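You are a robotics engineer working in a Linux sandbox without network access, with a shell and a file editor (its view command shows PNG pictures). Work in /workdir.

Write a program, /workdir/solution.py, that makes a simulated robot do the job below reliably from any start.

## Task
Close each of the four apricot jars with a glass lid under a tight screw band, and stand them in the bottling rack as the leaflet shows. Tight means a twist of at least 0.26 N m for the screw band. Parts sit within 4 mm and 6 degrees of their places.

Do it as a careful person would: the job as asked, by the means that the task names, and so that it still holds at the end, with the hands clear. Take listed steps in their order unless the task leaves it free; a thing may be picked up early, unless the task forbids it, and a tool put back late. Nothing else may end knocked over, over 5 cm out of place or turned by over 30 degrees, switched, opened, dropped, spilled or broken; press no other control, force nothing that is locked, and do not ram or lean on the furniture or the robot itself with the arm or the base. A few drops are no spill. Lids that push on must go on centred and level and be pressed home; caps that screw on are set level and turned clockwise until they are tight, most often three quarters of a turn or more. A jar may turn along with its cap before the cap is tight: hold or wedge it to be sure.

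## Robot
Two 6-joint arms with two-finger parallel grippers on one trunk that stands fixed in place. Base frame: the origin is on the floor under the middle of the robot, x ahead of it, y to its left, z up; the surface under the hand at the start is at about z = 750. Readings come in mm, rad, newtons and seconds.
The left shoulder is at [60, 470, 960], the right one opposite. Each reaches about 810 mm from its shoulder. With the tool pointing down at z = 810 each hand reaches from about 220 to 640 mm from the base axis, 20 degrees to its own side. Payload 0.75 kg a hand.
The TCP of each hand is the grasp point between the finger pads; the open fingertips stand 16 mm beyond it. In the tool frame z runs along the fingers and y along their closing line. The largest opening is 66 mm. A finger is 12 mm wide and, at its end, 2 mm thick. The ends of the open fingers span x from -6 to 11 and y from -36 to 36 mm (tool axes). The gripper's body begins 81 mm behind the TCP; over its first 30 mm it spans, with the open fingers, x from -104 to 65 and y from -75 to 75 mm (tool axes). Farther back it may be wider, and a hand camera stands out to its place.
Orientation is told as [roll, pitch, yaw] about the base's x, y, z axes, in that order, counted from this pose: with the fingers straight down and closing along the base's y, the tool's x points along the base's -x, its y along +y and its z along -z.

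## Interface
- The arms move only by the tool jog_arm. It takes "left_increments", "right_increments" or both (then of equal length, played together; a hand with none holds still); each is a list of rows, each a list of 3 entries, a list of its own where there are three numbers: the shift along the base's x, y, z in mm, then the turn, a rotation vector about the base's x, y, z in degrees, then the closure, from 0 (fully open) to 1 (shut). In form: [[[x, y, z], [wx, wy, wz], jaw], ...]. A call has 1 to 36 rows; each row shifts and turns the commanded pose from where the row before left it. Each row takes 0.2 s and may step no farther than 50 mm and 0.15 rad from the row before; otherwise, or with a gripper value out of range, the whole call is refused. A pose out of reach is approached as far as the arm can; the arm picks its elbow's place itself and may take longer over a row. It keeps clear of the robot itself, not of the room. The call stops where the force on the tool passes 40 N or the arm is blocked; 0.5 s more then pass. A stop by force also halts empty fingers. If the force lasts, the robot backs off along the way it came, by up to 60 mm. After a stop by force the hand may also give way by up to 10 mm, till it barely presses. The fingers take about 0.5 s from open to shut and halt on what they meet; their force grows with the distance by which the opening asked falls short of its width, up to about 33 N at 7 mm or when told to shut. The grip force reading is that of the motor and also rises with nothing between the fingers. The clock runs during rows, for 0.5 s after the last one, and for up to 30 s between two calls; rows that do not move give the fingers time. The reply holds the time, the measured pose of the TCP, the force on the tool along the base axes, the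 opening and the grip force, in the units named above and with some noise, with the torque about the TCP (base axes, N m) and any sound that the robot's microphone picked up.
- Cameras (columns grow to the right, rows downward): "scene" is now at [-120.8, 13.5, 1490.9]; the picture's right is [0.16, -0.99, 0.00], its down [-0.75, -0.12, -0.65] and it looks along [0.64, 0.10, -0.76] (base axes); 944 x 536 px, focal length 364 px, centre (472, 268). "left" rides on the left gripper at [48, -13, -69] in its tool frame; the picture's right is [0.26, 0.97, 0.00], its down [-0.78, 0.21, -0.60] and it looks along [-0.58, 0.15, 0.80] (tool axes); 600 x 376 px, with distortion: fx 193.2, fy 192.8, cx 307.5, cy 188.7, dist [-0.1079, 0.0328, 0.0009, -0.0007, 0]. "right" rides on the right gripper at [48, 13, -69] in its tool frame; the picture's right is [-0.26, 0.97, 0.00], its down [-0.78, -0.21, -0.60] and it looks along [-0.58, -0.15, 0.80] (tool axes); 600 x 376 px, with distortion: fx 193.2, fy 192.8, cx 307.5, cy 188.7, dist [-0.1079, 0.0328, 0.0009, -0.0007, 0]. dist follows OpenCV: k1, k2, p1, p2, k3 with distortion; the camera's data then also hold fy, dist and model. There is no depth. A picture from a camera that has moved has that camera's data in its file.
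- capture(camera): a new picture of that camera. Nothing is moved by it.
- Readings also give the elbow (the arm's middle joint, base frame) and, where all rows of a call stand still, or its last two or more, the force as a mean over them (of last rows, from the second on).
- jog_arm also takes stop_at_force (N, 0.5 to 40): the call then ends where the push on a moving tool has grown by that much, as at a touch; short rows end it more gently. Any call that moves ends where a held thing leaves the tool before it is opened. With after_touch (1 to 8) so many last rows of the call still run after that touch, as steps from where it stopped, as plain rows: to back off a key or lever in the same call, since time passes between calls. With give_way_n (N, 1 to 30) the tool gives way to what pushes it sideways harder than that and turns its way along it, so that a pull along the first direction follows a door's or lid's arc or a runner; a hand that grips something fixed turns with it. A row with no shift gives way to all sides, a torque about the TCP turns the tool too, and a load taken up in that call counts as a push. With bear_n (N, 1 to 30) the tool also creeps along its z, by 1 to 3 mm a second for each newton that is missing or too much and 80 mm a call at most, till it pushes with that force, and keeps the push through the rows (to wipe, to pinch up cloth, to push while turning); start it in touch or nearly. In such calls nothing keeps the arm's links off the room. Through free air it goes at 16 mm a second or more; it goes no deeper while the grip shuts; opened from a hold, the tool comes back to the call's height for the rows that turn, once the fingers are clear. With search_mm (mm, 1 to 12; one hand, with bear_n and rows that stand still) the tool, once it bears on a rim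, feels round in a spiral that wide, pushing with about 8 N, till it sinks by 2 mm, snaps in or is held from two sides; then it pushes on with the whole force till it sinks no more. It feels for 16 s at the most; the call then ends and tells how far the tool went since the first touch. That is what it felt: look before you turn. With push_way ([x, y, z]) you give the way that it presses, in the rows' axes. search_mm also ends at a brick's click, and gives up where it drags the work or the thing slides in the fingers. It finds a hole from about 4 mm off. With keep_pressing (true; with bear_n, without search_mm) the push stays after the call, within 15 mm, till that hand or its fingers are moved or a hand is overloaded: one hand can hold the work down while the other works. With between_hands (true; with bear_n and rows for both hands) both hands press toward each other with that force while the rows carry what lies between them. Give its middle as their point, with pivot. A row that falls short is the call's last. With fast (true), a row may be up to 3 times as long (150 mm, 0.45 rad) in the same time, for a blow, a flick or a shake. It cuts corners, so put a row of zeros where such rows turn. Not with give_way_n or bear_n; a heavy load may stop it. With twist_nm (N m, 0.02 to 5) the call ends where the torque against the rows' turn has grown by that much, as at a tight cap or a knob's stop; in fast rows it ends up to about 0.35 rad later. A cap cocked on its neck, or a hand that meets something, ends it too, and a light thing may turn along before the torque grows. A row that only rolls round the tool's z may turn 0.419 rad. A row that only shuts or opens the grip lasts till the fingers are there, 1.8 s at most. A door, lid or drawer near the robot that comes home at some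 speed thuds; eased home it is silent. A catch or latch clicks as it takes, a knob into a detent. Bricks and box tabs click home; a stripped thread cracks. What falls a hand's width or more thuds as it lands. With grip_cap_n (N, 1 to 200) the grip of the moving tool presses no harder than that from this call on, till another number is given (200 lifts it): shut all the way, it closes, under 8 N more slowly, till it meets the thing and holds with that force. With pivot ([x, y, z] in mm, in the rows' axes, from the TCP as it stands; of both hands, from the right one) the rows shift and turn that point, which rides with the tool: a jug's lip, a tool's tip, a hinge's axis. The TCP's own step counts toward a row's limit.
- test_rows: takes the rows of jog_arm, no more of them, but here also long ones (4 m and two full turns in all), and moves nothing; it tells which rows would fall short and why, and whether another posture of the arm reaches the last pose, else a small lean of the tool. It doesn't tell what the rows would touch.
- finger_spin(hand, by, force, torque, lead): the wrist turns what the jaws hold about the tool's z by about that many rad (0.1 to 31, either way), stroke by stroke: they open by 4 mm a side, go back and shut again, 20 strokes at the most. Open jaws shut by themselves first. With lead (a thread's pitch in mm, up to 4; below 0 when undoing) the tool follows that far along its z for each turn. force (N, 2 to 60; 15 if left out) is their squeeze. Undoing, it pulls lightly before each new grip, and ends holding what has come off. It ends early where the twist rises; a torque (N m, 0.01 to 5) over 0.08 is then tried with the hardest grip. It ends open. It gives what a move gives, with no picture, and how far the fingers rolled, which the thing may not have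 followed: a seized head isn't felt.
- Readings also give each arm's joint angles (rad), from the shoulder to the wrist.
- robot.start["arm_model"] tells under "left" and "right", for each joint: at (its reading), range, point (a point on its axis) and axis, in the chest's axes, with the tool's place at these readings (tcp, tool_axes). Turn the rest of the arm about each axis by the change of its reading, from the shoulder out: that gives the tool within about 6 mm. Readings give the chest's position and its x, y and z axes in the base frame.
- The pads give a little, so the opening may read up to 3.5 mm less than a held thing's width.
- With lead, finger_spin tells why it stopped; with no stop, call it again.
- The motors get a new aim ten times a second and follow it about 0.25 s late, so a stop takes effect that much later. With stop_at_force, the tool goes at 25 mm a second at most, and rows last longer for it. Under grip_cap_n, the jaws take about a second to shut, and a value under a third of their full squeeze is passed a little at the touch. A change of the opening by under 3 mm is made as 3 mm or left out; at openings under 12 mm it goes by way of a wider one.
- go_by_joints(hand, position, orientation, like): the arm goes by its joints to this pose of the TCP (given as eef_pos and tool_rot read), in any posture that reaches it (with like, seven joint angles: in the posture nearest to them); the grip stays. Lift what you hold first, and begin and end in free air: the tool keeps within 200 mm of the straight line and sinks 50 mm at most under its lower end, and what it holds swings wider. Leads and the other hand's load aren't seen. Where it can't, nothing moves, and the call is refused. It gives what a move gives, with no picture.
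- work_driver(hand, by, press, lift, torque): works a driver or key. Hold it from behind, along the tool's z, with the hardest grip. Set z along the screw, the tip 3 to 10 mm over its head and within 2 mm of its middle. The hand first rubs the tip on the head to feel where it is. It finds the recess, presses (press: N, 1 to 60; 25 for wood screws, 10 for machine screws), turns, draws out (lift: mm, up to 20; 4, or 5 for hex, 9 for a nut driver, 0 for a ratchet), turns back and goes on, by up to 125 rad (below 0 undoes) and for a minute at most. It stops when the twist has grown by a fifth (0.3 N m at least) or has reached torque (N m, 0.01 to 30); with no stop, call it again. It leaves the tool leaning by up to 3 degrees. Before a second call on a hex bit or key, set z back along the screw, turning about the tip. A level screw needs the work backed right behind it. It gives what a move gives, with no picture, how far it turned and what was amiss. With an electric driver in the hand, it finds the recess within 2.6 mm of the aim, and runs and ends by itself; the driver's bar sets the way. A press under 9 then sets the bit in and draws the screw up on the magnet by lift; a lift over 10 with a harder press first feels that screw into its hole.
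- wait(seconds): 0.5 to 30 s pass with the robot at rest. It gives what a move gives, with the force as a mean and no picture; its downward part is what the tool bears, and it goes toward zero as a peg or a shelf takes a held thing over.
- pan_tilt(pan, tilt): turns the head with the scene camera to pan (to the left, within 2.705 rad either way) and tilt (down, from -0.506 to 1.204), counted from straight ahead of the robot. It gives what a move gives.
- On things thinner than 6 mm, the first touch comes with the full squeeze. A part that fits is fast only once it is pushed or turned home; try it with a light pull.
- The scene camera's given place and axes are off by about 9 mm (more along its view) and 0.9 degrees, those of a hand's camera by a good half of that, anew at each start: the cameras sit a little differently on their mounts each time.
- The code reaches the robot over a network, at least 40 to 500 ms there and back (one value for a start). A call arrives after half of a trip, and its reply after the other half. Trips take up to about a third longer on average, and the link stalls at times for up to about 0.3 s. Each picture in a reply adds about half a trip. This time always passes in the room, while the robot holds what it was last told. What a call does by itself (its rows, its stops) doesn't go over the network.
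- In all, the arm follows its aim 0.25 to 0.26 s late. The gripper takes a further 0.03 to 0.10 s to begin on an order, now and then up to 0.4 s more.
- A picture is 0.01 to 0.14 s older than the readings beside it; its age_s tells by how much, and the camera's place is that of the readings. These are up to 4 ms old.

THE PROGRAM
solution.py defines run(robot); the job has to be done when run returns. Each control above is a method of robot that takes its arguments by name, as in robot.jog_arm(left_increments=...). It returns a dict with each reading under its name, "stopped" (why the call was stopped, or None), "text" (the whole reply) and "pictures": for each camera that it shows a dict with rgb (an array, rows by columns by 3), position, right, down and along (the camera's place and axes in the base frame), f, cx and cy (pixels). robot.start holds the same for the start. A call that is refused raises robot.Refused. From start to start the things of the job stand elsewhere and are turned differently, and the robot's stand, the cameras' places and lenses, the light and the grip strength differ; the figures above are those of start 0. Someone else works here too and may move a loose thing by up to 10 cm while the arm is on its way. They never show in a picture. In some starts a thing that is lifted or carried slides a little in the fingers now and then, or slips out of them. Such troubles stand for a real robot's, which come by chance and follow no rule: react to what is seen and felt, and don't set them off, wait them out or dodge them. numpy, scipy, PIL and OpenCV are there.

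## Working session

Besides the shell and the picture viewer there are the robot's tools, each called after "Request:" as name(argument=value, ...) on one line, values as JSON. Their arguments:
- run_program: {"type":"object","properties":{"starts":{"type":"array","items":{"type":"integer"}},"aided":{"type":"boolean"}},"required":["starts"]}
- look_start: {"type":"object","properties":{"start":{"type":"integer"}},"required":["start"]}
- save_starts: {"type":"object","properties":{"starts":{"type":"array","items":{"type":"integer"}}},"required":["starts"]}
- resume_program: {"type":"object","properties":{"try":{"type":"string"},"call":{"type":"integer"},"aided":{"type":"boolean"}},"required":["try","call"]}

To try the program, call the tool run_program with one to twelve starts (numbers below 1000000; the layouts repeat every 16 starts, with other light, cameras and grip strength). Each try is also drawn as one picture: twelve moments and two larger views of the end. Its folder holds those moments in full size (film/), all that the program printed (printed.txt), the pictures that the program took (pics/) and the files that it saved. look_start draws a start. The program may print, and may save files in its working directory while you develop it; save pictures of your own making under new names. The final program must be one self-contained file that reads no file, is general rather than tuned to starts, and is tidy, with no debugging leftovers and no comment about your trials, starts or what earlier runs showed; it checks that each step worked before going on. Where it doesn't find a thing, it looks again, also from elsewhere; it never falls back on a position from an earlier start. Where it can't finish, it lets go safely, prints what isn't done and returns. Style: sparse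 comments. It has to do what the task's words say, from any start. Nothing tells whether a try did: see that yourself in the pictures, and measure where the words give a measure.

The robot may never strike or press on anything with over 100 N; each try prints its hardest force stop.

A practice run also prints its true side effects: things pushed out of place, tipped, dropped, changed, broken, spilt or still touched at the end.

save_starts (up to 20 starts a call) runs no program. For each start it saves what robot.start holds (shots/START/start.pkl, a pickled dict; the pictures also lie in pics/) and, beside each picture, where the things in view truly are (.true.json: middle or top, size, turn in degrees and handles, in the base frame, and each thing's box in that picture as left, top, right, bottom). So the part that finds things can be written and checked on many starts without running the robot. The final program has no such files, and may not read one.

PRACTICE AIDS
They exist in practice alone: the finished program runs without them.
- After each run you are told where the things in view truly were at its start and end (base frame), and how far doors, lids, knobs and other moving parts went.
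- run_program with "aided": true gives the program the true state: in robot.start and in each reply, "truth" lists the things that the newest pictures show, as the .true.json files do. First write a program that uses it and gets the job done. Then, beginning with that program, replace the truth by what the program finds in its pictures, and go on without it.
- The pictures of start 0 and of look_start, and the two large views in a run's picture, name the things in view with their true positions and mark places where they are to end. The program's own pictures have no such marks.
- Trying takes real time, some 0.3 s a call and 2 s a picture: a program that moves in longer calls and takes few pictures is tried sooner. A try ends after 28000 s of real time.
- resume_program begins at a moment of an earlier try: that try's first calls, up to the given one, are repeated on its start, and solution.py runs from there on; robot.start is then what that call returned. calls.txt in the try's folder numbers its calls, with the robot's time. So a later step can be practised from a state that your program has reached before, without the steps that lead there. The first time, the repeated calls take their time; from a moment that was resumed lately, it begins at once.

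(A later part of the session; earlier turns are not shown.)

Request:
run_program(starts=[184,186,188,190,193,194,195,196,198,201,203,205])

```text
start 184: the program ran to its end; ended at 1300 s after 760 calls; force stops 0; side effects: none; picture: runs/058_start184/film.png
truly, at the start (base frame, mm): apricot preserve jar middle [515.0, 410.0, 792.0], turned -80.0 degrees; glass jar lid middle [605.0, 132.0, 772.0], turned -161.0 degrees; apricot preserve jar middle [497.0, -227.0, 804.0], turned 98.0 degrees; glass jar lid middle [379.0, -296.0, 772.0], turned -169.0 degrees; apricot preserve jar middle [517.0, 150.0, 804.0], turned -62.0 degrees; glass jar lid middle [392.0, 203.0, 772.0], turned 152.0 degrees; apricot preserve jar middle [537.0, -342.0, 804.0], turned 146.0 degrees; glass jar lid middle [654.0, -172.0, 772.0], turned -162.0 degrees; screw band middle [580.0, 320.0, 771.0], turned -90.0 degrees; screw band middle [676.0, -292.0, 769.0], turned -132.0 degrees; screw band middle [464.0, 295.0, 771.0], turned 1.0 degrees; screw band middle [391.0, -187.0, 771.0], turned 18.0 degrees; bottling rack middle [505.0, -10.0, 784.0], turned -90.0 degrees; bottling board middle [520.0, -10.0, 756.0], turned -90.0 degrees
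truly, at the end (base frame, mm): apricot preserve jar middle [551.0, 35.0, 808.0], turned -120.0 degrees; glass jar lid middle [461.0, 35.0, 854.0], turned -170.0 degrees; apricot preserve jar middle [550.0, -54.0, 808.0], turned 113.0 degrees; glass jar lid middle [551.0, 35.0, 854.0], turned -122.0 degrees; apricot preserve jar middle [461.0, 35.0, 808.0], turned -70.0 degrees; glass jar lid middle [550.0, -54.0, 854.0], turned 110.0 degrees; apricot preserve jar middle [461.0, -54.0, 808.0], turned -173.0 degrees; glass jar lid middle [461.0, -54.0, 854.0], turned -144.0 degrees; screw band middle [461.0, -54.0, 848.0], turned -35.0 degrees; screw band middle [461.0, 35.0, 848.0], turned 78.0 degrees; screw band middle [551.0, 35.0, 848.0], turned 145.0 degrees; screw band middle [550.0, -54.0, 848.0], turned -168.0 degrees; khaki shorts middle [541.0, -523.0, 783.0], its own corners (two of the hem, then the upper outer ends) [[551.0, -478.0, 751.0], [422.0, -487.0, 751.0], [423.0, -591.0, 756.0], [571.0, -617.0, 752.0]], the middle of its top edge [465.0, -544.0, 751.0], 18% lying open

start 186: the program ran to its end; ended at 1147 s after 784 calls; force stops 0; side effects: none; picture: runs/058_start186/film.png
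truly, at the start (base frame, mm): apricot preserve jar middle [498.0, 372.0, 804.0], turned 86.0 degrees; glass jar lid middle [552.0, 500.0, 760.0], turned 130.0 degrees; apricot preserve jar middle [513.0, -76.0, 804.0], turned -109.0 degrees; glass jar lid middle [514.0, -210.0, 772.0], turned 148.0 degrees; apricot preserve jar middle [657.0, 76.0, 804.0], turned -11.0 degrees; glass jar lid middle [414.0, 469.0, 768.0], turned 36.0 degrees; apricot preserve jar middle [392.0, -139.0, 804.0], turned -33.0 degrees; glass jar lid middle [376.0, 157.0, 772.0], turned 97.0 degrees; screw band middle [580.0, 420.0, 771.0], turned -90.0 degrees; screw band middle [638.0, -276.0, 771.0], turned 60.0 degrees; screw band middle [383.0, 298.0, 771.0], turned 147.0 degrees; screw band middle [655.0, -53.0, 771.0], turned 95.0 degrees; bottling rack middle [505.0, 90.0, 784.0], turned -90.0 degrees; bottling board middle [520.0, 90.0, 756.0], turned -90.0 degrees
truly, at the end (base frame, mm): apricot preserve jar middle [551.0, 134.0, 808.0], turned 55.0 degrees; glass jar lid middle [460.0, 46.0, 854.0], turned 82.0 degrees; apricot preserve jar middle [460.0, 136.0, 808.0], turned -67.0 degrees; glass jar lid middle [551.0, 135.0, 854.0], turned -159.0 degrees; apricot preserve jar middle [551.0, 45.0, 808.0], turned 6.0 degrees; glass jar lid middle [459.0, 136.0, 854.0], turned -81.0 degrees; apricot preserve jar middle [460.0, 47.0, 808.0], turned -3.0 degrees; glass jar lid middle [551.0, 44.0, 854.0], turned 77.0 degrees; screw band middle [551.0, 134.0, 848.0], turned 56.0 degrees; screw band middle [460.0, 47.0, 848.0], turned -76.0 degrees; screw band middle [551.0, 45.0, 848.0], turned -108.0 degrees; screw band middle [460.0, 136.0, 848.0], turned -60.0 degrees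; khaki shorts middle [541.0, -423.0, 783.0], its own corners (two of the hem, then the upper outer ends) [[551.0, -378.0, 751.0], [422.0, -387.0, 751.0], [423.0, -491.0, 756.0], [571.0, -517.0, 752.0]], the middle of its top edge [465.0, -444.0, 751.0], 18% lying open

start 188: the program ran to its end; ended at 1098 s after 752 calls; force stops 0; side effects: none; picture: runs/058_start188/film.png
truly, at the start (base frame, mm): apricot preserve jar middle [514.0, 346.0, 792.0], turned -93.0 degrees; glass jar lid middle [386.0, 174.0, 772.0], turned 24.0 degrees; apricot preserve jar middle [654.0, -69.0, 804.0], turned -21.0 degrees; glass jar lid middle [658.0, -264.0, 772.0], turned 162.0 degrees; apricot preserve jar middle [583.0, 157.0, 804.0], turned -119.0 degrees; glass jar lid middle [469.0, 232.0, 772.0], turned 176.0 degrees; apricot preserve jar middle [526.0, -374.0, 804.0], turned -175.0 degrees; glass jar lid middle [644.0, -192.0, 772.0], turned -4.0 degrees; screw band middle [580.0, 270.0, 771.0], turned -90.0 degrees; screw band middle [643.0, -374.0, 771.0], turned 175.0 degrees; screw band middle [390.0, 314.0, 767.0], turned -25.0 degrees; screw band middle [393.0, -348.0, 771.0], turned -145.0 degrees; bottling rack middle [505.0, -60.0, 784.0], turned -90.0 degrees; bottling board middle [520.0, -60.0, 756.0], turned -90.0 degrees
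truly, at the end (base frame, mm): apricot preserve jar middle [460.0, -104.0, 808.0], turned -158.0 degrees; glass jar lid middle [551.0, -15.0, 854.0], turned 2.0 degrees; apricot preserve jar middle [551.0, -104.0, 808.0], turned 8.0 degrees; glass jar lid middle [460.0, -104.0, 854.0], turned -173.0 degrees; apricot preserve jar middle [461.0, -14.0, 808.0], turned -163.0 degrees; glass jar lid middle [551.0, -104.0, 854.0], turned 120.0 degrees; apricot preserve jar middle [551.0, -16.0, 808.0], turned -123.0 degrees; glass jar lid middle [460.0, -13.0, 854.0], turned 13.0 degrees; screw band middle [460.0, -104.0, 848.0], turned 39.0 degrees; screw band middle [551.0, -16.0, 848.0], turned 30.0 degrees; screw band middle [461.0, -14.0, 848.0], turned 4.0 degrees; screw band middle [551.0, -104.0, 848.0], turned 44.0 degrees; khaki shorts middle [541.0, -574.0, 783.0], its own corners (two of the hem, then the upper outer ends) [[551.0, -528.0, 751.0], [422.0, -537.0, 751.0], [423.0, -641.0, 756.0], [571.0, -667.0, 752.0]], the middle of its top edge [465.0, -594.0, 751.0], 18% lying open

start 190: the program ran to its end; ended at 1412 s after 778 calls; force stops 0; side effects: none; picture: runs/058_start190/film.png
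truly, at the start (base frame, mm): apricot preserve jar middle [434.0, 252.0, 804.0], turned -58.0 degrees; glass jar lid middle [457.0, 165.0, 772.0], turned -91.0 degrees; apricot preserve jar middle [696.0, -118.0, 804.0], turned 152.0 degrees; glass jar lid middle [482.0, -347.0, 772.0], turned 89.0 degrees; apricot preserve jar middle [548.0, 154.0, 804.0], turned -158.0 degrees; glass jar lid middle [554.0, 367.0, 769.0], turned -55.0 degrees; apricot preserve jar middle [525.0, -170.0, 804.0], turned -90.0 degrees; glass jar lid middle [598.0, -248.0, 772.0], turned -22.0 degrees; screw band middle [630.0, 320.0, 771.0], turned -90.0 degrees; screw band middle [592.0, -376.0, 771.0], turned 24.0 degrees; screw band middle [449.0, 342.0, 771.0], turned -111.0 degrees; screw band middle [448.0, -225.0, 771.0], turned 7.0 degrees; bottling rack middle [555.0, -10.0, 784.0], turned -90.0 degrees; bottling board middle [570.0, -10.0, 756.0], turned -90.0 degrees
truly, at the end (base frame, mm): apricot preserve jar middle [601.0, -54.0, 808.0], turned -100.0 degrees; glass jar lid middle [601.0, -55.0, 854.0], turned -124.0 degrees; apricot preserve jar middle [511.0, 35.0, 808.0], turned 172.0 degrees; glass jar lid middle [601.0, 35.0, 854.0], turned 170.0 degrees; apricot preserve jar middle [510.0, -55.0, 808.0], turned 156.0 degrees; glass jar lid middle [511.0, 35.0, 854.0], turned -168.0 degrees; apricot preserve jar middle [601.0, 35.0, 808.0], turned -20.0 degrees; glass jar lid middle [510.0, -54.0, 854.0], turned 3.0 degrees; screw band middle [511.0, 35.0, 848.0], turned 56.0 degrees; screw band middle [510.0, -55.0, 848.0], turned 132.0 degrees; screw band middle [601.0, -54.0, 848.0], turned -176.0 degrees; screw band middle [601.0, 35.0, 848.0], turned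 -116.0 degrees; khaki shorts middle [591.0, -523.0, 783.0], its own corners (two of the hem, then the upper outer ends) [[601.0, -478.0, 751.0], [472.0, -487.0, 751.0], [473.0, -591.0, 756.0], [621.0, -617.0, 752.0]], the middle of its top edge [515.0, -544.0, 751.0], 18% lying open

start 193: the program ran to its end; ended at 1246 s after 774 calls; force stops 0; side effects: none; picture: runs/058_start193/film.png
truly, at the start (base frame, mm): apricot preserve jar middle [614.0, 146.0, 804.0], turned 20.0 degrees; glass jar lid middle [537.0, 397.0, 760.0], turned 37.0 degrees; apricot preserve jar middle [713.0, -76.0, 804.0], turned -171.0 degrees; glass jar lid middle [454.0, -340.0, 772.0], turned 9.0 degrees; apricot preserve jar middle [432.0, 151.0, 804.0], turned 62.0 degrees; glass jar lid middle [575.0, 233.0, 772.0], turned 167.0 degrees; apricot preserve jar middle [434.0, -197.0, 804.0], turned 84.0 degrees; glass jar lid middle [603.0, -190.0, 772.0], turned 120.0 degrees; screw band middle [630.0, 320.0, 771.0], turned -90.0 degrees; screw band middle [615.0, -379.0, 771.0], turned -144.0 degrees; screw band middle [525.0, 320.0, 771.0], turned -90.0 degrees; screw band middle [710.0, -334.0, 771.0], turned 21.0 degrees; bottling rack middle [555.0, -10.0, 784.0], turned -90.0 degrees; bottling board middle [570.0, -10.0, 756.0], turned -90.0 degrees
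truly, at the end (base frame, mm): apricot preserve jar middle [511.0, 35.0, 808.0], turned 7.0 degrees; glass jar lid middle [511.0, 35.0, 854.0], turned 1.0 degrees; apricot preserve jar middle [601.0, -55.0, 808.0], turned 166.0 degrees; glass jar lid middle [601.0, -55.0, 854.0], turned 9.0 degrees; apricot preserve jar middle [601.0, 35.0, 808.0], turned 47.0 degrees; glass jar lid middle [602.0, 35.0, 854.0], turned 140.0 degrees; apricot preserve jar middle [510.0, -54.0, 808.0], turned 84.0 degrees; glass jar lid middle [511.0, -54.0, 854.0], turned 131.0 degrees; screw band middle [601.0, 35.0, 848.0], turned -20.0 degrees; screw band middle [601.0, -55.0, 848.0], turned -43.0 degrees; screw band middle [510.0, -54.0, 848.0], turned 40.0 degrees; screw band middle [511.0, 35.0, 848.0], turned -100.0 degrees; khaki shorts middle [591.0, -524.0, 783.0], its own corners (two of the hem, then the upper outer ends) [[601.0, -478.0, 751.0], [472.0, -487.0, 751.0], [473.0, -591.0, 756.0], [621.0, -617.0, 752.0]], the middle of its top edge [515.0, -544.0, 751.0], 18% lying open

start 194: the program ran to its end; ended at 1261 s after 834 calls; force stops 0; side effects: none; picture: runs/058_start194/film.png
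truly, at the start (base frame, mm): apricot preserve jar middle [618.0, 385.0, 804.0], turned -75.0 degrees; glass jar lid middle [384.0, 437.0, 772.0], turned -29.0 degrees; apricot preserve jar middle [556.0, -89.0, 804.0], turned -27.0 degrees; glass jar lid middle [601.0, -178.0, 772.0], turned 38.0 degrees; apricot preserve jar middle [378.0, 325.0, 804.0], turned -151.0 degrees; glass jar lid middle [533.0, 396.0, 772.0], turned -113.0 degrees; apricot preserve jar middle [661.0, 122.0, 804.0], turned 64.0 degrees; glass jar lid middle [387.0, -11.0, 772.0], turned -76.0 degrees; screw band middle [580.0, 470.0, 771.0], turned -90.0 degrees; screw band middle [402.0, -209.0, 771.0], turned -152.0 degrees; screw band middle [424.0, 524.0, 767.0], turned -108.0 degrees; screw band middle [509.0, -194.0, 771.0], turned 0.0 degrees; bottling rack middle [505.0, 140.0, 784.0], turned -90.0 degrees; bottling board middle [520.0, 140.0, 756.0], turned -90.0 degrees; khaki shorts middle [541.0, -373.0, 783.0], its own corners (two of the hem, then the upper outer ends) [[551.0, -328.0, 751.0], [422.0, -337.0, 751.0], [423.0, -441.0, 756.0], [571.0, -467.0, 752.0]], the middle of its top edge [465.0, -394.0, 751.0], 18% lying open
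truly, at the end (base frame, mm): apricot preserve jar middle [461.0, 95.0, 808.0], turned -141.0 degrees; glass jar lid middle [461.0, 94.0, 854.0], turned -93.0 degrees; apricot preserve jar middle [461.0, 185.0, 808.0], turned 14.0 degrees; glass jar lid middle [461.0, 186.0, 854.0], turned 83.0 degrees; apricot preserve jar middle [551.0, 184.0, 808.0], turned -170.0 degrees; glass jar lid middle [550.0, 184.0, 854.0], turned -144.0 degrees; apricot preserve jar middle [551.0, 95.0, 808.0], turned 24.0 degrees; glass jar lid middle [552.0, 94.0, 854.0], turned -40.0 degrees; screw band middle [461.0, 95.0, 848.0], turned 7.0 degrees; screw band middle [551.0, 184.0, 848.0], turned 59.0 degrees; screw band middle [461.0, 185.0, 848.0], turned -50.0 degrees; screw band middle [551.0, 95.0, 848.0], turned -145.0 degrees; khaki shorts middle [541.0, -373.0, 783.0], its own corners (two of the hem, then the upper outer ends) [[551.0, -328.0, 751.0], [422.0, -337.0, 751.0], [423.0, -441.0, 756.0], [571.0, -467.0, 752.0]], the middle of its top edge [465.0, -394.0, 751.0], 18% lying open

start 195: the program ran to its end; ended at 1631 s after 979 calls; force stops 0; side effects: none; picture: runs/058_start195/film.png
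truly, at the start (base frame, mm): apricot preserve jar middle [636.0, 257.0, 804.0], turned 3.0 degrees; glass jar lid middle [573.0, 502.0, 760.0], turned -84.0 degrees; apricot preserve jar middle [667.0, -163.0, 804.0], turned -160.0 degrees; glass jar lid middle [463.0, -155.0, 772.0], turned -91.0 degrees; apricot preserve jar middle [475.0, 250.0, 804.0], turned -90.0 degrees; glass jar lid middle [508.0, 329.0, 772.0], turned -135.0 degrees; apricot preserve jar middle [475.0, -70.0, 804.0], turned -90.0 degrees; glass jar lid middle [595.0, -75.0, 772.0], turned -124.0 degrees; screw band middle [580.0, 420.0, 771.0], turned -90.0 degrees; screw band middle [382.0, -204.0, 771.0], turned 55.0 degrees; screw band middle [474.0, 457.0, 771.0], turned -44.0 degrees; screw band middle [501.0, -266.0, 771.0], turned -72.0 degrees; bottling rack middle [505.0, 90.0, 784.0], turned -90.0 degrees; bottling board middle [520.0, 90.0, 756.0], turned -90.0 degrees; khaki shorts middle [541.0, -423.0, 783.0], its own corners (two of the hem, then the upper outer ends) [[551.0, -378.0, 751.0], [422.0, -387.0, 751.0], [423.0, -491.0, 756.0], [571.0, -517.0, 752.0]], the middle of its top edge [465.0, -444.0, 751.0], 18% lying open
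truly, at the end (base frame, mm): apricot preserve jar middle [461.0, 45.0, 808.0], turned -86.0 degrees; glass jar lid middle [460.0, 135.0, 854.0], turned -119.0 degrees; apricot preserve jar middle [460.0, 135.0, 808.0], turned -118.0 degrees; glass jar lid middle [551.0, 45.0, 854.0], turned -54.0 degrees; apricot preserve jar middle [551.0, 135.0, 808.0], turned -94.0 degrees; glass jar lid middle [550.0, 135.0, 854.0], turned -155.0 degrees; apricot preserve jar middle [550.0, 45.0, 808.0], turned -53.0 degrees; glass jar lid middle [461.0, 46.0, 854.0], turned -150.0 degrees; screw band middle [460.0, 135.0, 848.0], turned -32.0 degrees; screw band middle [550.0, 45.0, 848.0], turned -152.0 degrees; screw band middle [551.0, 135.0, 848.0], turned 31.0 degrees; screw band middle [461.0, 45.0, 848.0], turned 63.0 degrees; khaki shorts middle [541.0, -423.0, 783.0], its own corners (two of the hem, then the upper outer ends) [[551.0, -378.0, 751.0], [422.0, -387.0, 751.0], [423.0, -491.0, 756.0], [571.0, -517.0, 752.0]], the middle of its top edge [465.0, -444.0, 751.0], 18% lying open

start 196: the program ran to its end; ended at 1222 s after 779 calls; force stops 0; side effects: none; picture: runs/058_start196/film.png
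truly, at the start (base frame, mm): apricot preserve jar middle [490.0, 508.0, 792.0], turned 167.0 degrees; glass jar lid middle [615.0, 505.0, 760.0], turned -30.0 degrees; apricot preserve jar middle [702.0, -156.0, 804.0], turned -93.0 degrees; glass jar lid middle [618.0, -113.0, 772.0], turned 17.0 degrees; apricot preserve jar middle [465.0, 261.0, 804.0], turned 89.0 degrees; glass jar lid middle [452.0, 369.0, 772.0], turned -164.0 degrees; apricot preserve jar middle [560.0, -334.0, 789.0], turned 1.0 degrees; glass jar lid middle [684.0, -251.0, 772.0], turned 105.0 degrees; screw band middle [630.0, 420.0, 771.0], turned -90.0 degrees; screw band middle [434.0, -148.0, 771.0], turned -144.0 degrees; screw band middle [607.0, 266.0, 771.0], turned -139.0 degrees; screw band middle [486.0, -266.0, 771.0], turned -146.0 degrees; bottling rack middle [555.0, 90.0, 784.0], turned -90.0 degrees; bottling board middle [570.0, 90.0, 756.0], turned -90.0 degrees
truly, at the end (base frame, mm): apricot preserve jar middle [601.0, 135.0, 808.0], turned 134.0 degrees; glass jar lid middle [601.0, 135.0, 854.0], turned -52.0 degrees; apricot preserve jar middle [511.0, 45.0, 808.0], turned -71.0 degrees; glass jar lid middle [511.0, 136.0, 854.0], turned 66.0 degrees; apricot preserve jar middle [599.0, 46.0, 808.0], turned 58.0 degrees; glass jar lid middle [599.0, 46.0, 854.0], turned 146.0 degrees; apricot preserve jar middle [511.0, 135.0, 808.0], turned -172.0 degrees; glass jar lid middle [511.0, 45.0, 854.0], turned 162.0 degrees; screw band middle [511.0, 135.0, 848.0], turned 53.0 degrees; screw band middle [599.0, 46.0, 848.0], turned 44.0 degrees; screw band middle [511.0, 45.0, 848.0], turned 7.0 degrees; screw band middle [601.0, 135.0, 848.0], turned 106.0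 degrees; khaki shorts middle [590.0, -424.0, 783.0], its own corners (two of the hem, then the upper outer ends) [[602.0, -378.0, 751.0], [471.0, -388.0, 751.0], [472.0, -492.0, 755.0], [621.0, -517.0, 752.0]], the middle of its top edge [515.0, -444.0, 751.0], 18% lying open

start 198: the program ran to its end; ended at 1241 s after 777 calls; force stops 0; side effects: none; picture: runs/058_start198/film.png
truly, at the start (base frame, mm): apricot preserve jar middle [613.0, 252.0, 792.0], turned 156.0 degrees; glass jar lid middle [580.0, 85.0, 772.0], turned -90.0 degrees; apricot preserve jar middle [657.0, -470.0, 804.0], turned -7.0 degrees; glass jar lid middle [492.0, -398.0, 772.0], turned 167.0 degrees; apricot preserve jar middle [392.0, 80.0, 804.0], turned 64.0 degrees; glass jar lid middle [506.0, -19.0, 772.0], turned 164.0 degrees; apricot preserve jar middle [640.0, -332.0, 804.0], turned 170.0 degrees; glass jar lid middle [385.0, -383.0, 772.0], turned -179.0 degrees; screw band middle [580.0, 170.0, 771.0], turned -90.0 degrees; screw band middle [679.0, -201.0, 768.0], turned -98.0 degrees; screw band middle [488.0, 81.0, 771.0], turned -34.0 degrees; screw band middle [554.0, -510.0, 771.0], turned -9.0 degrees; bottling rack middle [505.0, -160.0, 784.0], turned -90.0 degrees; bottling board middle [520.0, -160.0, 756.0], turned -90.0 degrees
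truly, at the end (base frame, mm): apricot preserve jar middle [549.0, -114.0, 808.0], turned 105.0 degrees; glass jar lid middle [460.0, -204.0, 854.0], turned -137.0 degrees; apricot preserve jar middle [461.0, -115.0, 808.0], turned 30.0 degrees; glass jar lid middle [549.0, -204.0, 854.0], turned -177.0 degrees; apricot preserve jar middle [550.0, -204.0, 808.0], turned 24.0 degrees; glass jar lid middle [460.0, -115.0, 854.0], turned 134.0 degrees; apricot preserve jar middle [461.0, -204.0, 808.0], turned -165.0 degrees; glass jar lid middle [549.0, -115.0, 854.0], turned -140.0 degrees; screw band middle [461.0, -204.0, 848.0], turned 8.0 degrees; screw band middle [550.0, -204.0, 848.0], turned 72.0 degrees; screw band middle [549.0, -114.0, 848.0], turned 88.0 degrees; screw band middle [461.0, -115.0, 848.0], turned 136.0 degrees; khaki shorts middle [541.0, -674.0, 783.0], its own corners (two of the hem, then the upper outer ends) [[551.0, -628.0, 751.0], [422.0, -637.0, 751.0], [423.0, -741.0, 756.0], [571.0, -767.0, 752.0]], the middle of its top edge [465.0, -694.0, 751.0], 18% lying open

start 201: the program ran to its end; ended at 1162 s after 784 calls; force stops 0; side effects: none; picture: runs/058_start201/film.png
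truly, at the start (base frame, mm): apricot preserve jar middle [623.0, 242.0, 804.0], turned 32.0 degrees; glass jar lid middle [522.0, 293.0, 772.0], turned 106.0 degrees; apricot preserve jar middle [666.0, 47.0, 804.0], turned -3.0 degrees; glass jar lid middle [616.0, -140.0, 772.0], turned -4.0 degrees; apricot preserve jar middle [404.0, 207.0, 804.0], turned -101.0 degrees; glass jar lid middle [501.0, 393.0, 772.0], turned 61.0 degrees; apricot preserve jar middle [475.0, -120.0, 804.0], turned -90.0 degrees; glass jar lid middle [450.0, -215.0, 772.0], turned 27.0 degrees; screw band middle [580.0, 370.0, 771.0], turned -90.0 degrees; screw band middle [613.0, -297.0, 771.0], turned -77.0 degrees; screw band middle [389.0, 292.0, 771.0], turned -1.0 degrees; screw band middle [377.0, -127.0, 771.0], turned 20.0 degrees; bottling rack middle [505.0, 40.0, 784.0], turned -90.0 degrees; bottling board middle [520.0, 40.0, 756.0], turned -90.0 degrees
truly, at the end (base frame, mm): apricot preserve jar middle [461.0, 86.0, 808.0], turned 6.0 degrees; glass jar lid middle [551.0, 85.0, 854.0], turned 90.0 degrees; apricot preserve jar middle [551.0, -5.0, 808.0], turned -12.0 degrees; glass jar lid middle [461.0, 86.0, 854.0], turned 41.0 degrees; apricot preserve jar middle [461.0, -5.0, 808.0], turned -130.0 degrees; glass jar lid middle [551.0, -6.0, 854.0], turned 9.0 degrees; apricot preserve jar middle [551.0, 85.0, 808.0], turned -46.0 degrees; glass jar lid middle [460.0, -4.0, 854.0], turned 47.0 degrees; screw band middle [551.0, -5.0, 848.0], turned 43.0 degrees; screw band middle [461.0, 86.0, 848.0], turned 134.0 degrees; screw band middle [461.0, -5.0, 848.0], turned 125.0 degrees; screw band middle [551.0, 85.0, 848.0], turned -138.0 degrees; khaki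 shorts middle [541.0, -473.0, 784.0], its own corners (two of the hem, then the upper outer ends) [[551.0, -428.0, 751.0], [422.0, -437.0, 751.0], [423.0, -541.0, 756.0], [571.0, -567.0, 752.0]], the middle of its top edge [465.0, -494.0, 751.0], 18% lying open

start 203: the program ran to its end; ended at 1326 s after 773 calls; force stops 0; side effects: none; picture: runs/058_start203/film.png
truly, at the start (base frame, mm): apricot preserve jar middle [607.0, 259.0, 804.0], turned -90.0 degrees; glass jar lid middle [507.0, 466.0, 770.0], turned -2.0 degrees; apricot preserve jar middle [619.0, -68.0, 804.0], turned 93.0 degrees; glass jar lid middle [385.0, -276.0, 772.0], turned -52.0 degrees; apricot preserve jar middle [508.0, 253.0, 804.0], turned -177.0 degrees; glass jar lid middle [380.0, 278.0, 772.0], turned 112.0 degrees; apricot preserve jar middle [379.0, -158.0, 804.0], turned 7.0 degrees; glass jar lid middle [575.0, -169.0, 772.0], turned -89.0 degrees; screw band middle [580.0, 420.0, 771.0], turned -90.0 degrees; screw band middle [556.0, -253.0, 771.0], turned -132.0 degrees; screw band middle [406.0, 403.0, 771.0], turned 41.0 degrees; screw band middle [392.0, -60.0, 771.0], turned -23.0 degrees; bottling rack middle [505.0, 90.0, 784.0], turned -90.0 degrees; bottling board middle [520.0, 90.0, 756.0], turned -90.0 degrees; khaki shorts middle [541.0, -424.0, 783.0], its own corners (two of the hem, then the upper outer ends) [[551.0, -378.0, 751.0], [422.0, -387.0, 751.0], [423.0, -491.0, 756.0], [571.0, -517.0, 752.0]], the middle of its top edge [465.0, -444.0, 751.0], 18% lying open
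truly, at the end (base frame, mm): apricot preserve jar middle [460.0, 46.0, 808.0], turned -122.0 degrees; glass jar lid middle [460.0, 135.0, 854.0], turned -119.0 degrees; apricot preserve jar middle [460.0, 135.0, 808.0], turned 154.0 degrees; glass jar lid middle [551.0, 135.0, 854.0], turned 1.0 degrees; apricot preserve jar middle [549.0, 46.0, 808.0], turned 176.0 degrees; glass jar lid middle [550.0, 46.0, 854.0], turned 101.0 degrees; apricot preserve jar middle [551.0, 134.0, 808.0], turned 41.0 degrees; glass jar lid middle [460.0, 46.0, 854.0], turned -47.0 degrees; screw band middle [460.0, 135.0, 848.0], turned 37.0 degrees; screw band middle [460.0, 46.0, 848.0], turned 88.0 degrees; screw band middle [551.0, 134.0, 848.0], turned -174.0 degrees; screw band middle [549.0, 46.0, 848.0], turned 169.0 degrees; khaki shorts middle [541.0, -424.0, 783.0], its own corners (two of the hem, then the upper outer ends) [[551.0, -378.0, 751.0], [422.0, -387.0, 751.0], [423.0, -491.0, 756.0], [571.0, -517.0, 752.0]], the middle of its top edge [465.0, -444.0, 751.0], 18% lying open

start 205: the program ran to its end; ended at 1288 s after 798 calls; force stops 0; side effects: none; picture: runs/058_start205/film.png
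truly, at the start (base frame, mm): apricot preserve jar middle [397.0, 486.0, 778.0], turned 178.0 degrees; glass jar lid middle [555.0, 289.0, 772.0], turned -53.0 degrees; apricot preserve jar middle [377.0, -268.0, 804.0], turned 20.0 degrees; glass jar lid middle [494.0, -285.0, 772.0], turned 165.0 degrees; apricot preserve jar middle [429.0, 191.0, 804.0], turned -119.0 degrees; glass jar lid middle [618.0, 462.0, 760.0], turned 114.0 degrees; apricot preserve jar middle [457.0, -105.0, 804.0], turned 85.0 degrees; glass jar lid middle [657.0, -103.0, 772.0], turned 94.0 degrees; screw band middle [580.0, 370.0, 771.0], turned -90.0 degrees; screw band middle [561.0, -111.0, 771.0], turned 140.0 degrees; screw band middle [420.0, 306.0, 771.0], turned -167.0 degrees; screw band middle [660.0, -184.0, 771.0], turned 81.0 degrees; bottling rack middle [505.0, 40.0, 784.0], turned -90.0 degrees; bottling board middle [520.0, 40.0, 756.0], turned -90.0 degrees
truly, at the end (base frame, mm): apricot preserve jar middle [460.0, 86.0, 808.0], turned 55.0 degrees; glass jar lid middle [551.0, -4.0, 854.0], turned -132.0 degrees; apricot preserve jar middle [551.0, 85.0, 808.0], turned 73.0 degrees; glass jar lid middle [460.0, -4.0, 854.0], turned -168.0 degrees; apricot preserve jar middle [460.0, -4.0, 808.0], turned -154.0 degrees; glass jar lid middle [551.0, 85.0, 854.0], turned 75.0 degrees; apricot preserve jar middle [551.0, -4.0, 808.0], turned 71.0 degrees; glass jar lid middle [460.0, 86.0, 854.0], turned 153.0 degrees; screw band middle [551.0, -4.0, 848.0], turned -9.0 degrees; screw band middle [460.0, -4.0, 848.0], turned -122.0 degrees; screw band middle [551.0, 85.0, 848.0], turned -1.0 degrees; screw band middle [460.0, 86.0, 848.0], turned -69.0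 degrees; khaki shorts middle [541.0, -473.0, 783.0], its own corners (two of the hem, then the upper outer ends) [[551.0, -428.0, 751.0], [422.0, -437.0, 751.0], [423.0, -541.0, 756.0], [571.0, -567.0, 752.0]], the middle of its top edge [465.0, -494.0, 751.0], 18% lying open
```

```bash
cd /workdir && md5sum solution.py
```

```text
f511be429330aab706c073333d813b8f  solution.py
```

```bash
cd /workdir && for d in runs/056_start* runs/058_start*; do echo "$d waits: $(grep -c ' wait' $d/calls.txt) at $(grep ' wait' $d/calls.txt | awk '{printf "%s(%ss) ",$1,$2}') printed: $(wc -c < $d/printed.txt)"; done; grep -nE "open\(|pickle|truth|print\(|TODO|DEBUG" solution.py; head -22 solution.py; cmp solution.py runs/058_start205/solution.py && echo same
```

```text
runs/056_start176 waits: 6 at 101(148.3s) 451(692.5s) 475(728.3s) 499(763.1s) 521(795.1s) 925(1416.5s)  printed: 0
runs/056_start177 waits: 2 at 752(1270.4s) 790(1328.3s)  printed: 0
runs/056_start178 waits: 4 at 92(120.2s) 341(481.9s) 399(556.7s) 915(1318.1s)  printed: 0
runs/056_start179 waits: 10 at 493(850.3s) 672(1161.6s) 762(1300.5s) 806(1362.0s) 850(1424.1s) 894(1485.6s) 938(1547.5s) 982(1609.2s) 1026(1671.3s) 1027(1672.6s)  printed: 90
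runs/056_start180 waits: 1 at 789(1506.9s)  printed: 0
runs/056_start181 waits: 1 at 773(1134.7s)  printed: 0
runs/056_start182 waits: 1 at 761(1265.3s)  printed: 0
runs/056_start183 waits: 1 at 796(1128.9s)  printed: 0
runs/056_start185 waits: 9 at 91(143.7s) 617(1051.4s) 619(1070.2s) 621(1087.7s) 623(1104.7s) 625(1121.2s) 627(1137.3s) 629(1151.3s) 630(1152.5s)  printed: 90
runs/056_start187 waits: 1 at 778(1173.5s)  printed: 0
runs/056_start189 waits: 3 at 773(1220.7s) 831(1318.9s) 885(1392.8s)  printed: 0
runs/056_start191 waits: 1 at 789(1176.8s)  printed: 0
runs/058_start184 waits: 1 at 760(1300.0s)  printed: 0
runs/058_start186 waits: 1 at 784(1147.4s)  printed: 0
runs/058_start188 waits: 1 at 752(1097.7s)  printed: 0
runs/058_start190 waits: 1 at 777(1411.6s)  printed: 0
runs/058_start193 waits: 1 at 773(1246.0s)  printed: 0
runs/058_start194 waits: 2 at 619(937.7s) 834(1260.6s)  printed: 0
runs/058_start195 waits: 5 at 604(1019.4s) 626(1058.6s) 855(1443.6s) 909(1526.2s) 979(1630.5s)  printed: 0
runs/058_start196 waits: 1 at 777(1221.7s)  printed: 0
runs/058_start198 waits: 1 at 775(1241.2s)  printed: 0
runs/058_start201 waits: 1 at 783(1161.5s)  printed: 0
runs/058_start203 waits: 1 at 773(1325.8s)  printed: 0
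runs/058_start205 waits: 2 at 755(1227.3s) 797(1287.4s)  printed: 0
1836:            print("Not done: %d of the 4 jars are not closed and in the rack, because %s." % (left, reason))
import contextlib
import copy
import itertools
import time

import cv2
import numpy as np
from scipy.spatial import cKDTree
from scipy.spatial.transform import Rotation

UP = np.array([0.0, 0.0, 1.0])
TOOL_DOWN = np.diag([-1.0, 1.0, -1.0])
JOINTS = [0, 1, 3, 4, 5, 6]
FINGER_OUTLINE = np.array([(9, 4, 18), (9, -1, 18), (-8, -1, 18), (-8, 4, 18), (20, 20, -25), (-22, -1, -35)], float)


def turn(vector):
    return cv2.Rodrigues(np.asarray(vector, float))[0]


def turn_of(matrix):
    return Rotation.from_matrix(matrix).as_rotvec()
same
```

View /workdir/runs/058_start195/film.png

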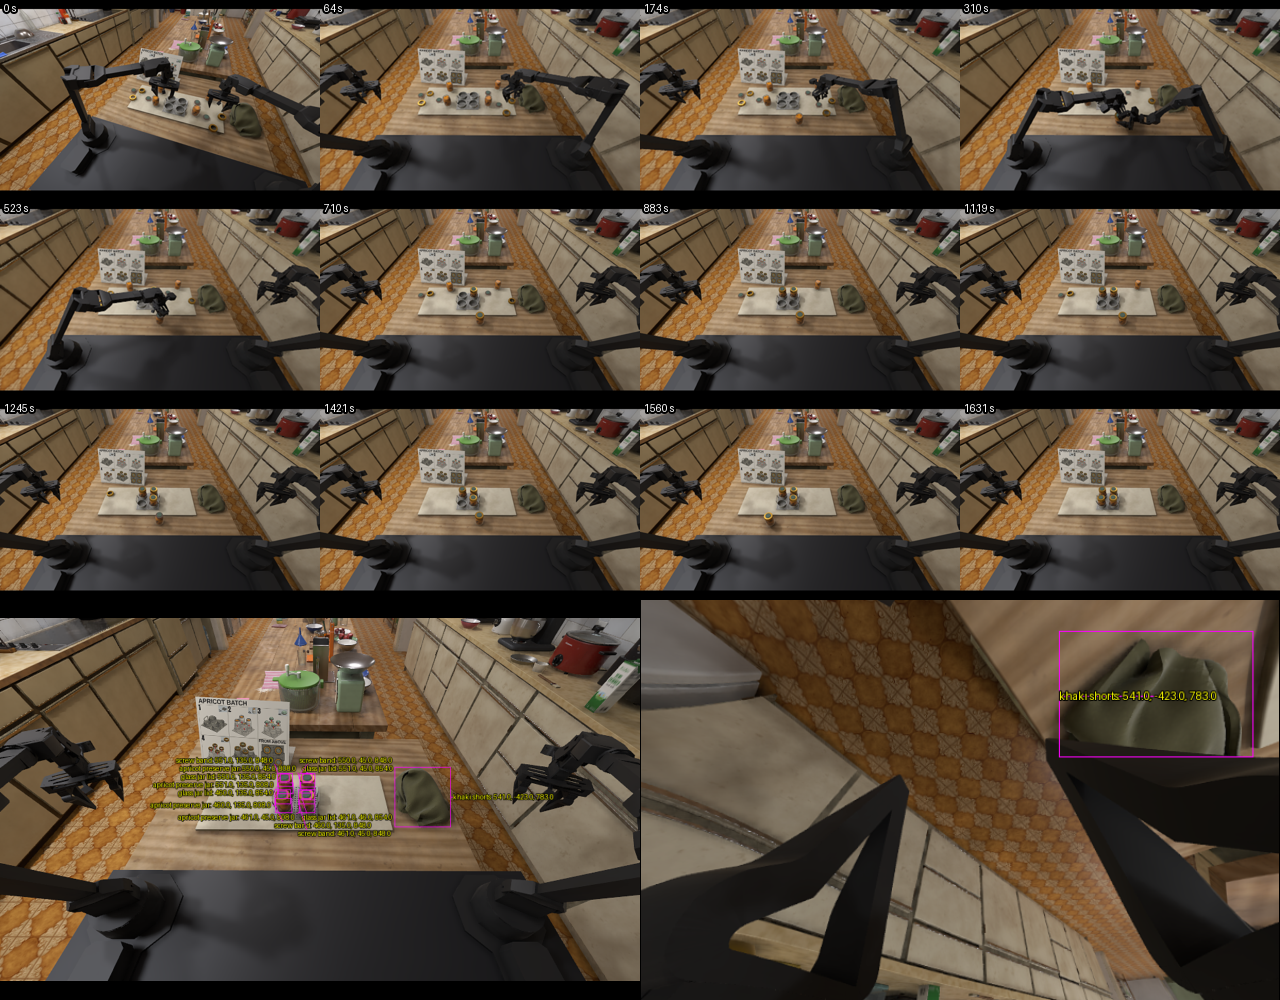

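```bash
cd /workdir && python - <<'EOF'
import glob,os,cv2,numpy as np
ims=[]
for d in ['056_start176','056_start177','056_start178','056_start189','058_start194','058_start195','058_start205']:
    calls=[l.split() for l in open(f'runs/{d}/calls.txt')]
    pics=sorted([f for f in os.listdir(f'runs/{d}/pics') if f.endswith('png') and not f.startswith('000')],key=lambda f:int(f.split('_')[0]))
    caps=[int(c[0]) for c in calls if c[3]=='capture']
    waits=[int(c[0]) for c in calls if c[3]=='wait'][:-1]
    print(d,len(pics),len(caps))
    for w in waits:
        f=next(f for c,f in zip(caps,pics) if c>w and 'scene' in f)
        im=cv2.imread(f'runs/{d}/pics/{f}')[140:400,230:730]
        cv2.putText(im,f'{d[-3:]} after call {w}',(5,250),0,0.6,(0,255,255),2)
        ims.append(cv2.resize(im,None,fx=0.9,fy=0.9))
while len(ims)%4: ims.append(ims[0]*0)
cv2.imwrite('/tmp/a.png',np.vstack([np.hstack(ims[i:i+4]) for i in range(0,len(ims),4)]))
EOF
```

```text
056_start176 169 169
056_start177 143 143
056_start178 164 164
056_start189 158 158
058_start194 147 147
058_start195 175 175
058_start205 143 143
```

View /tmp/a.png

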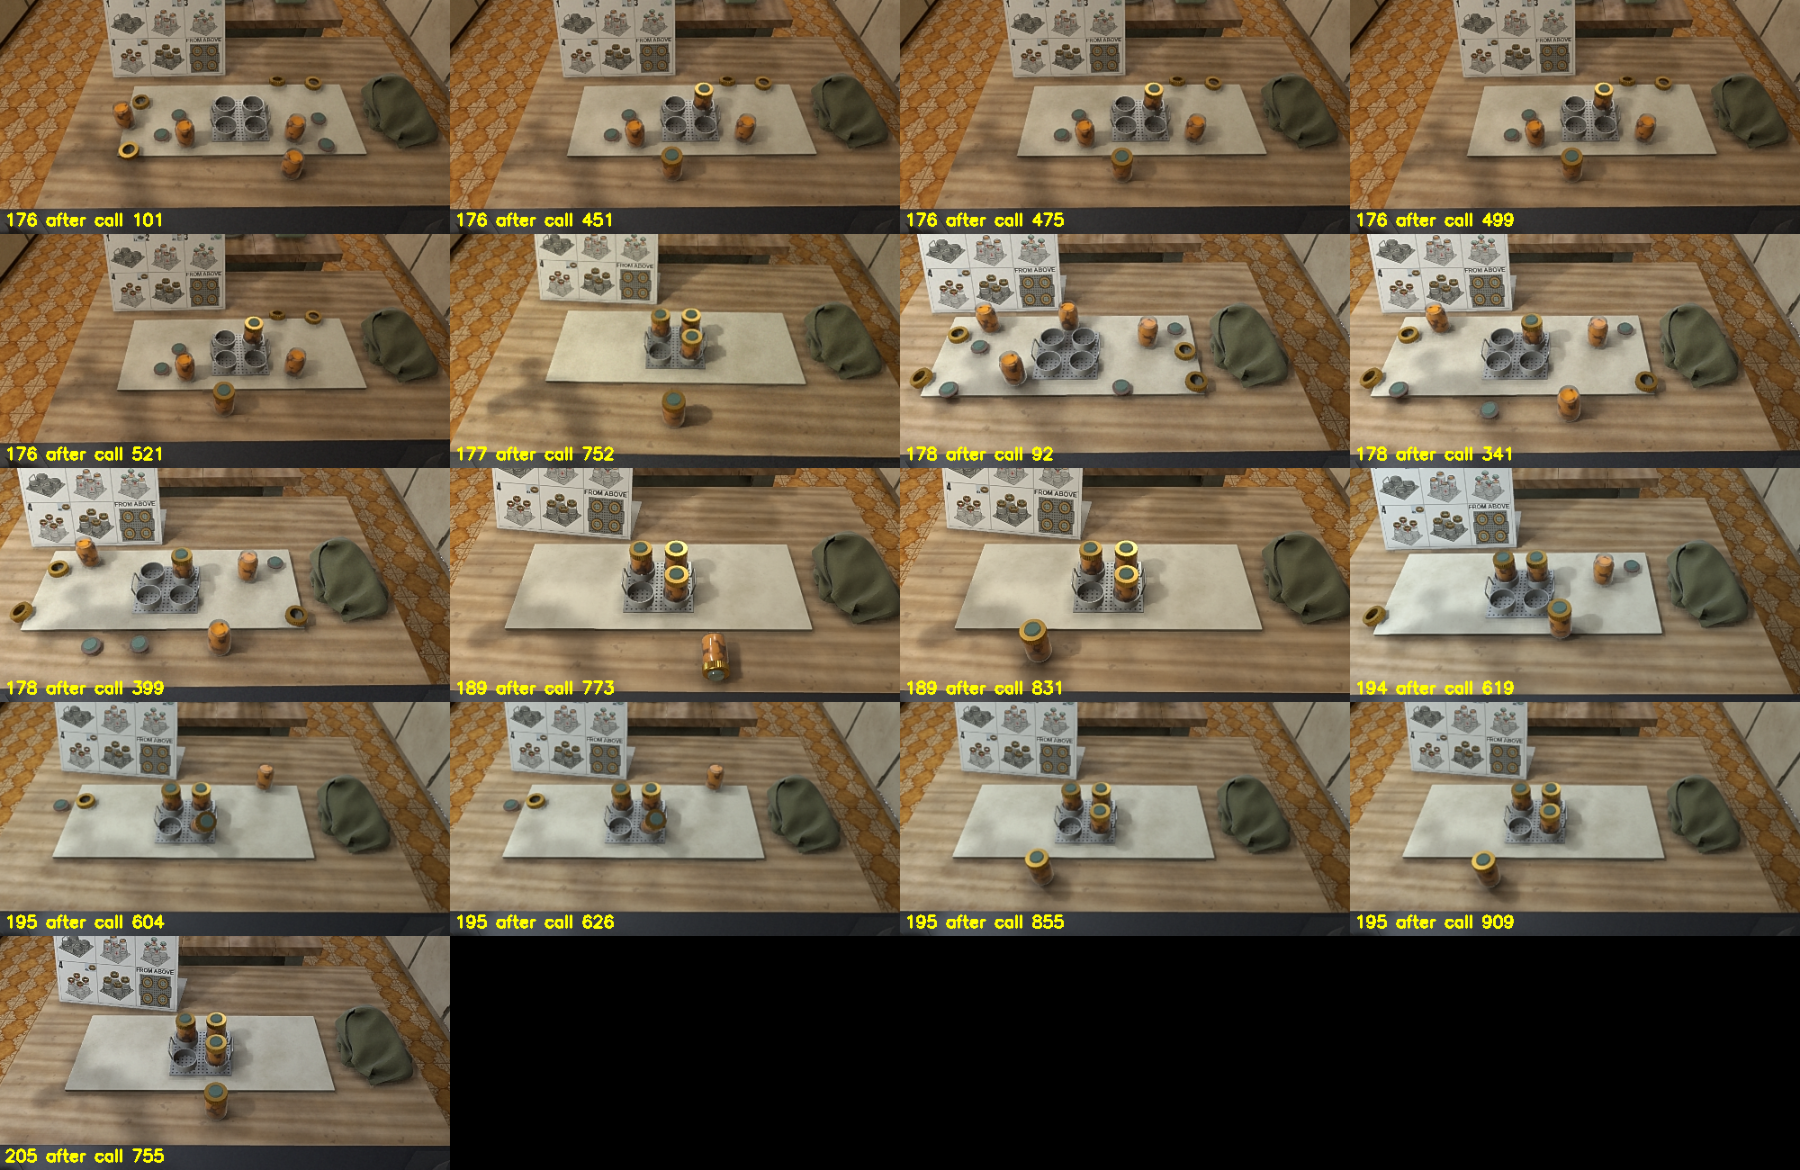

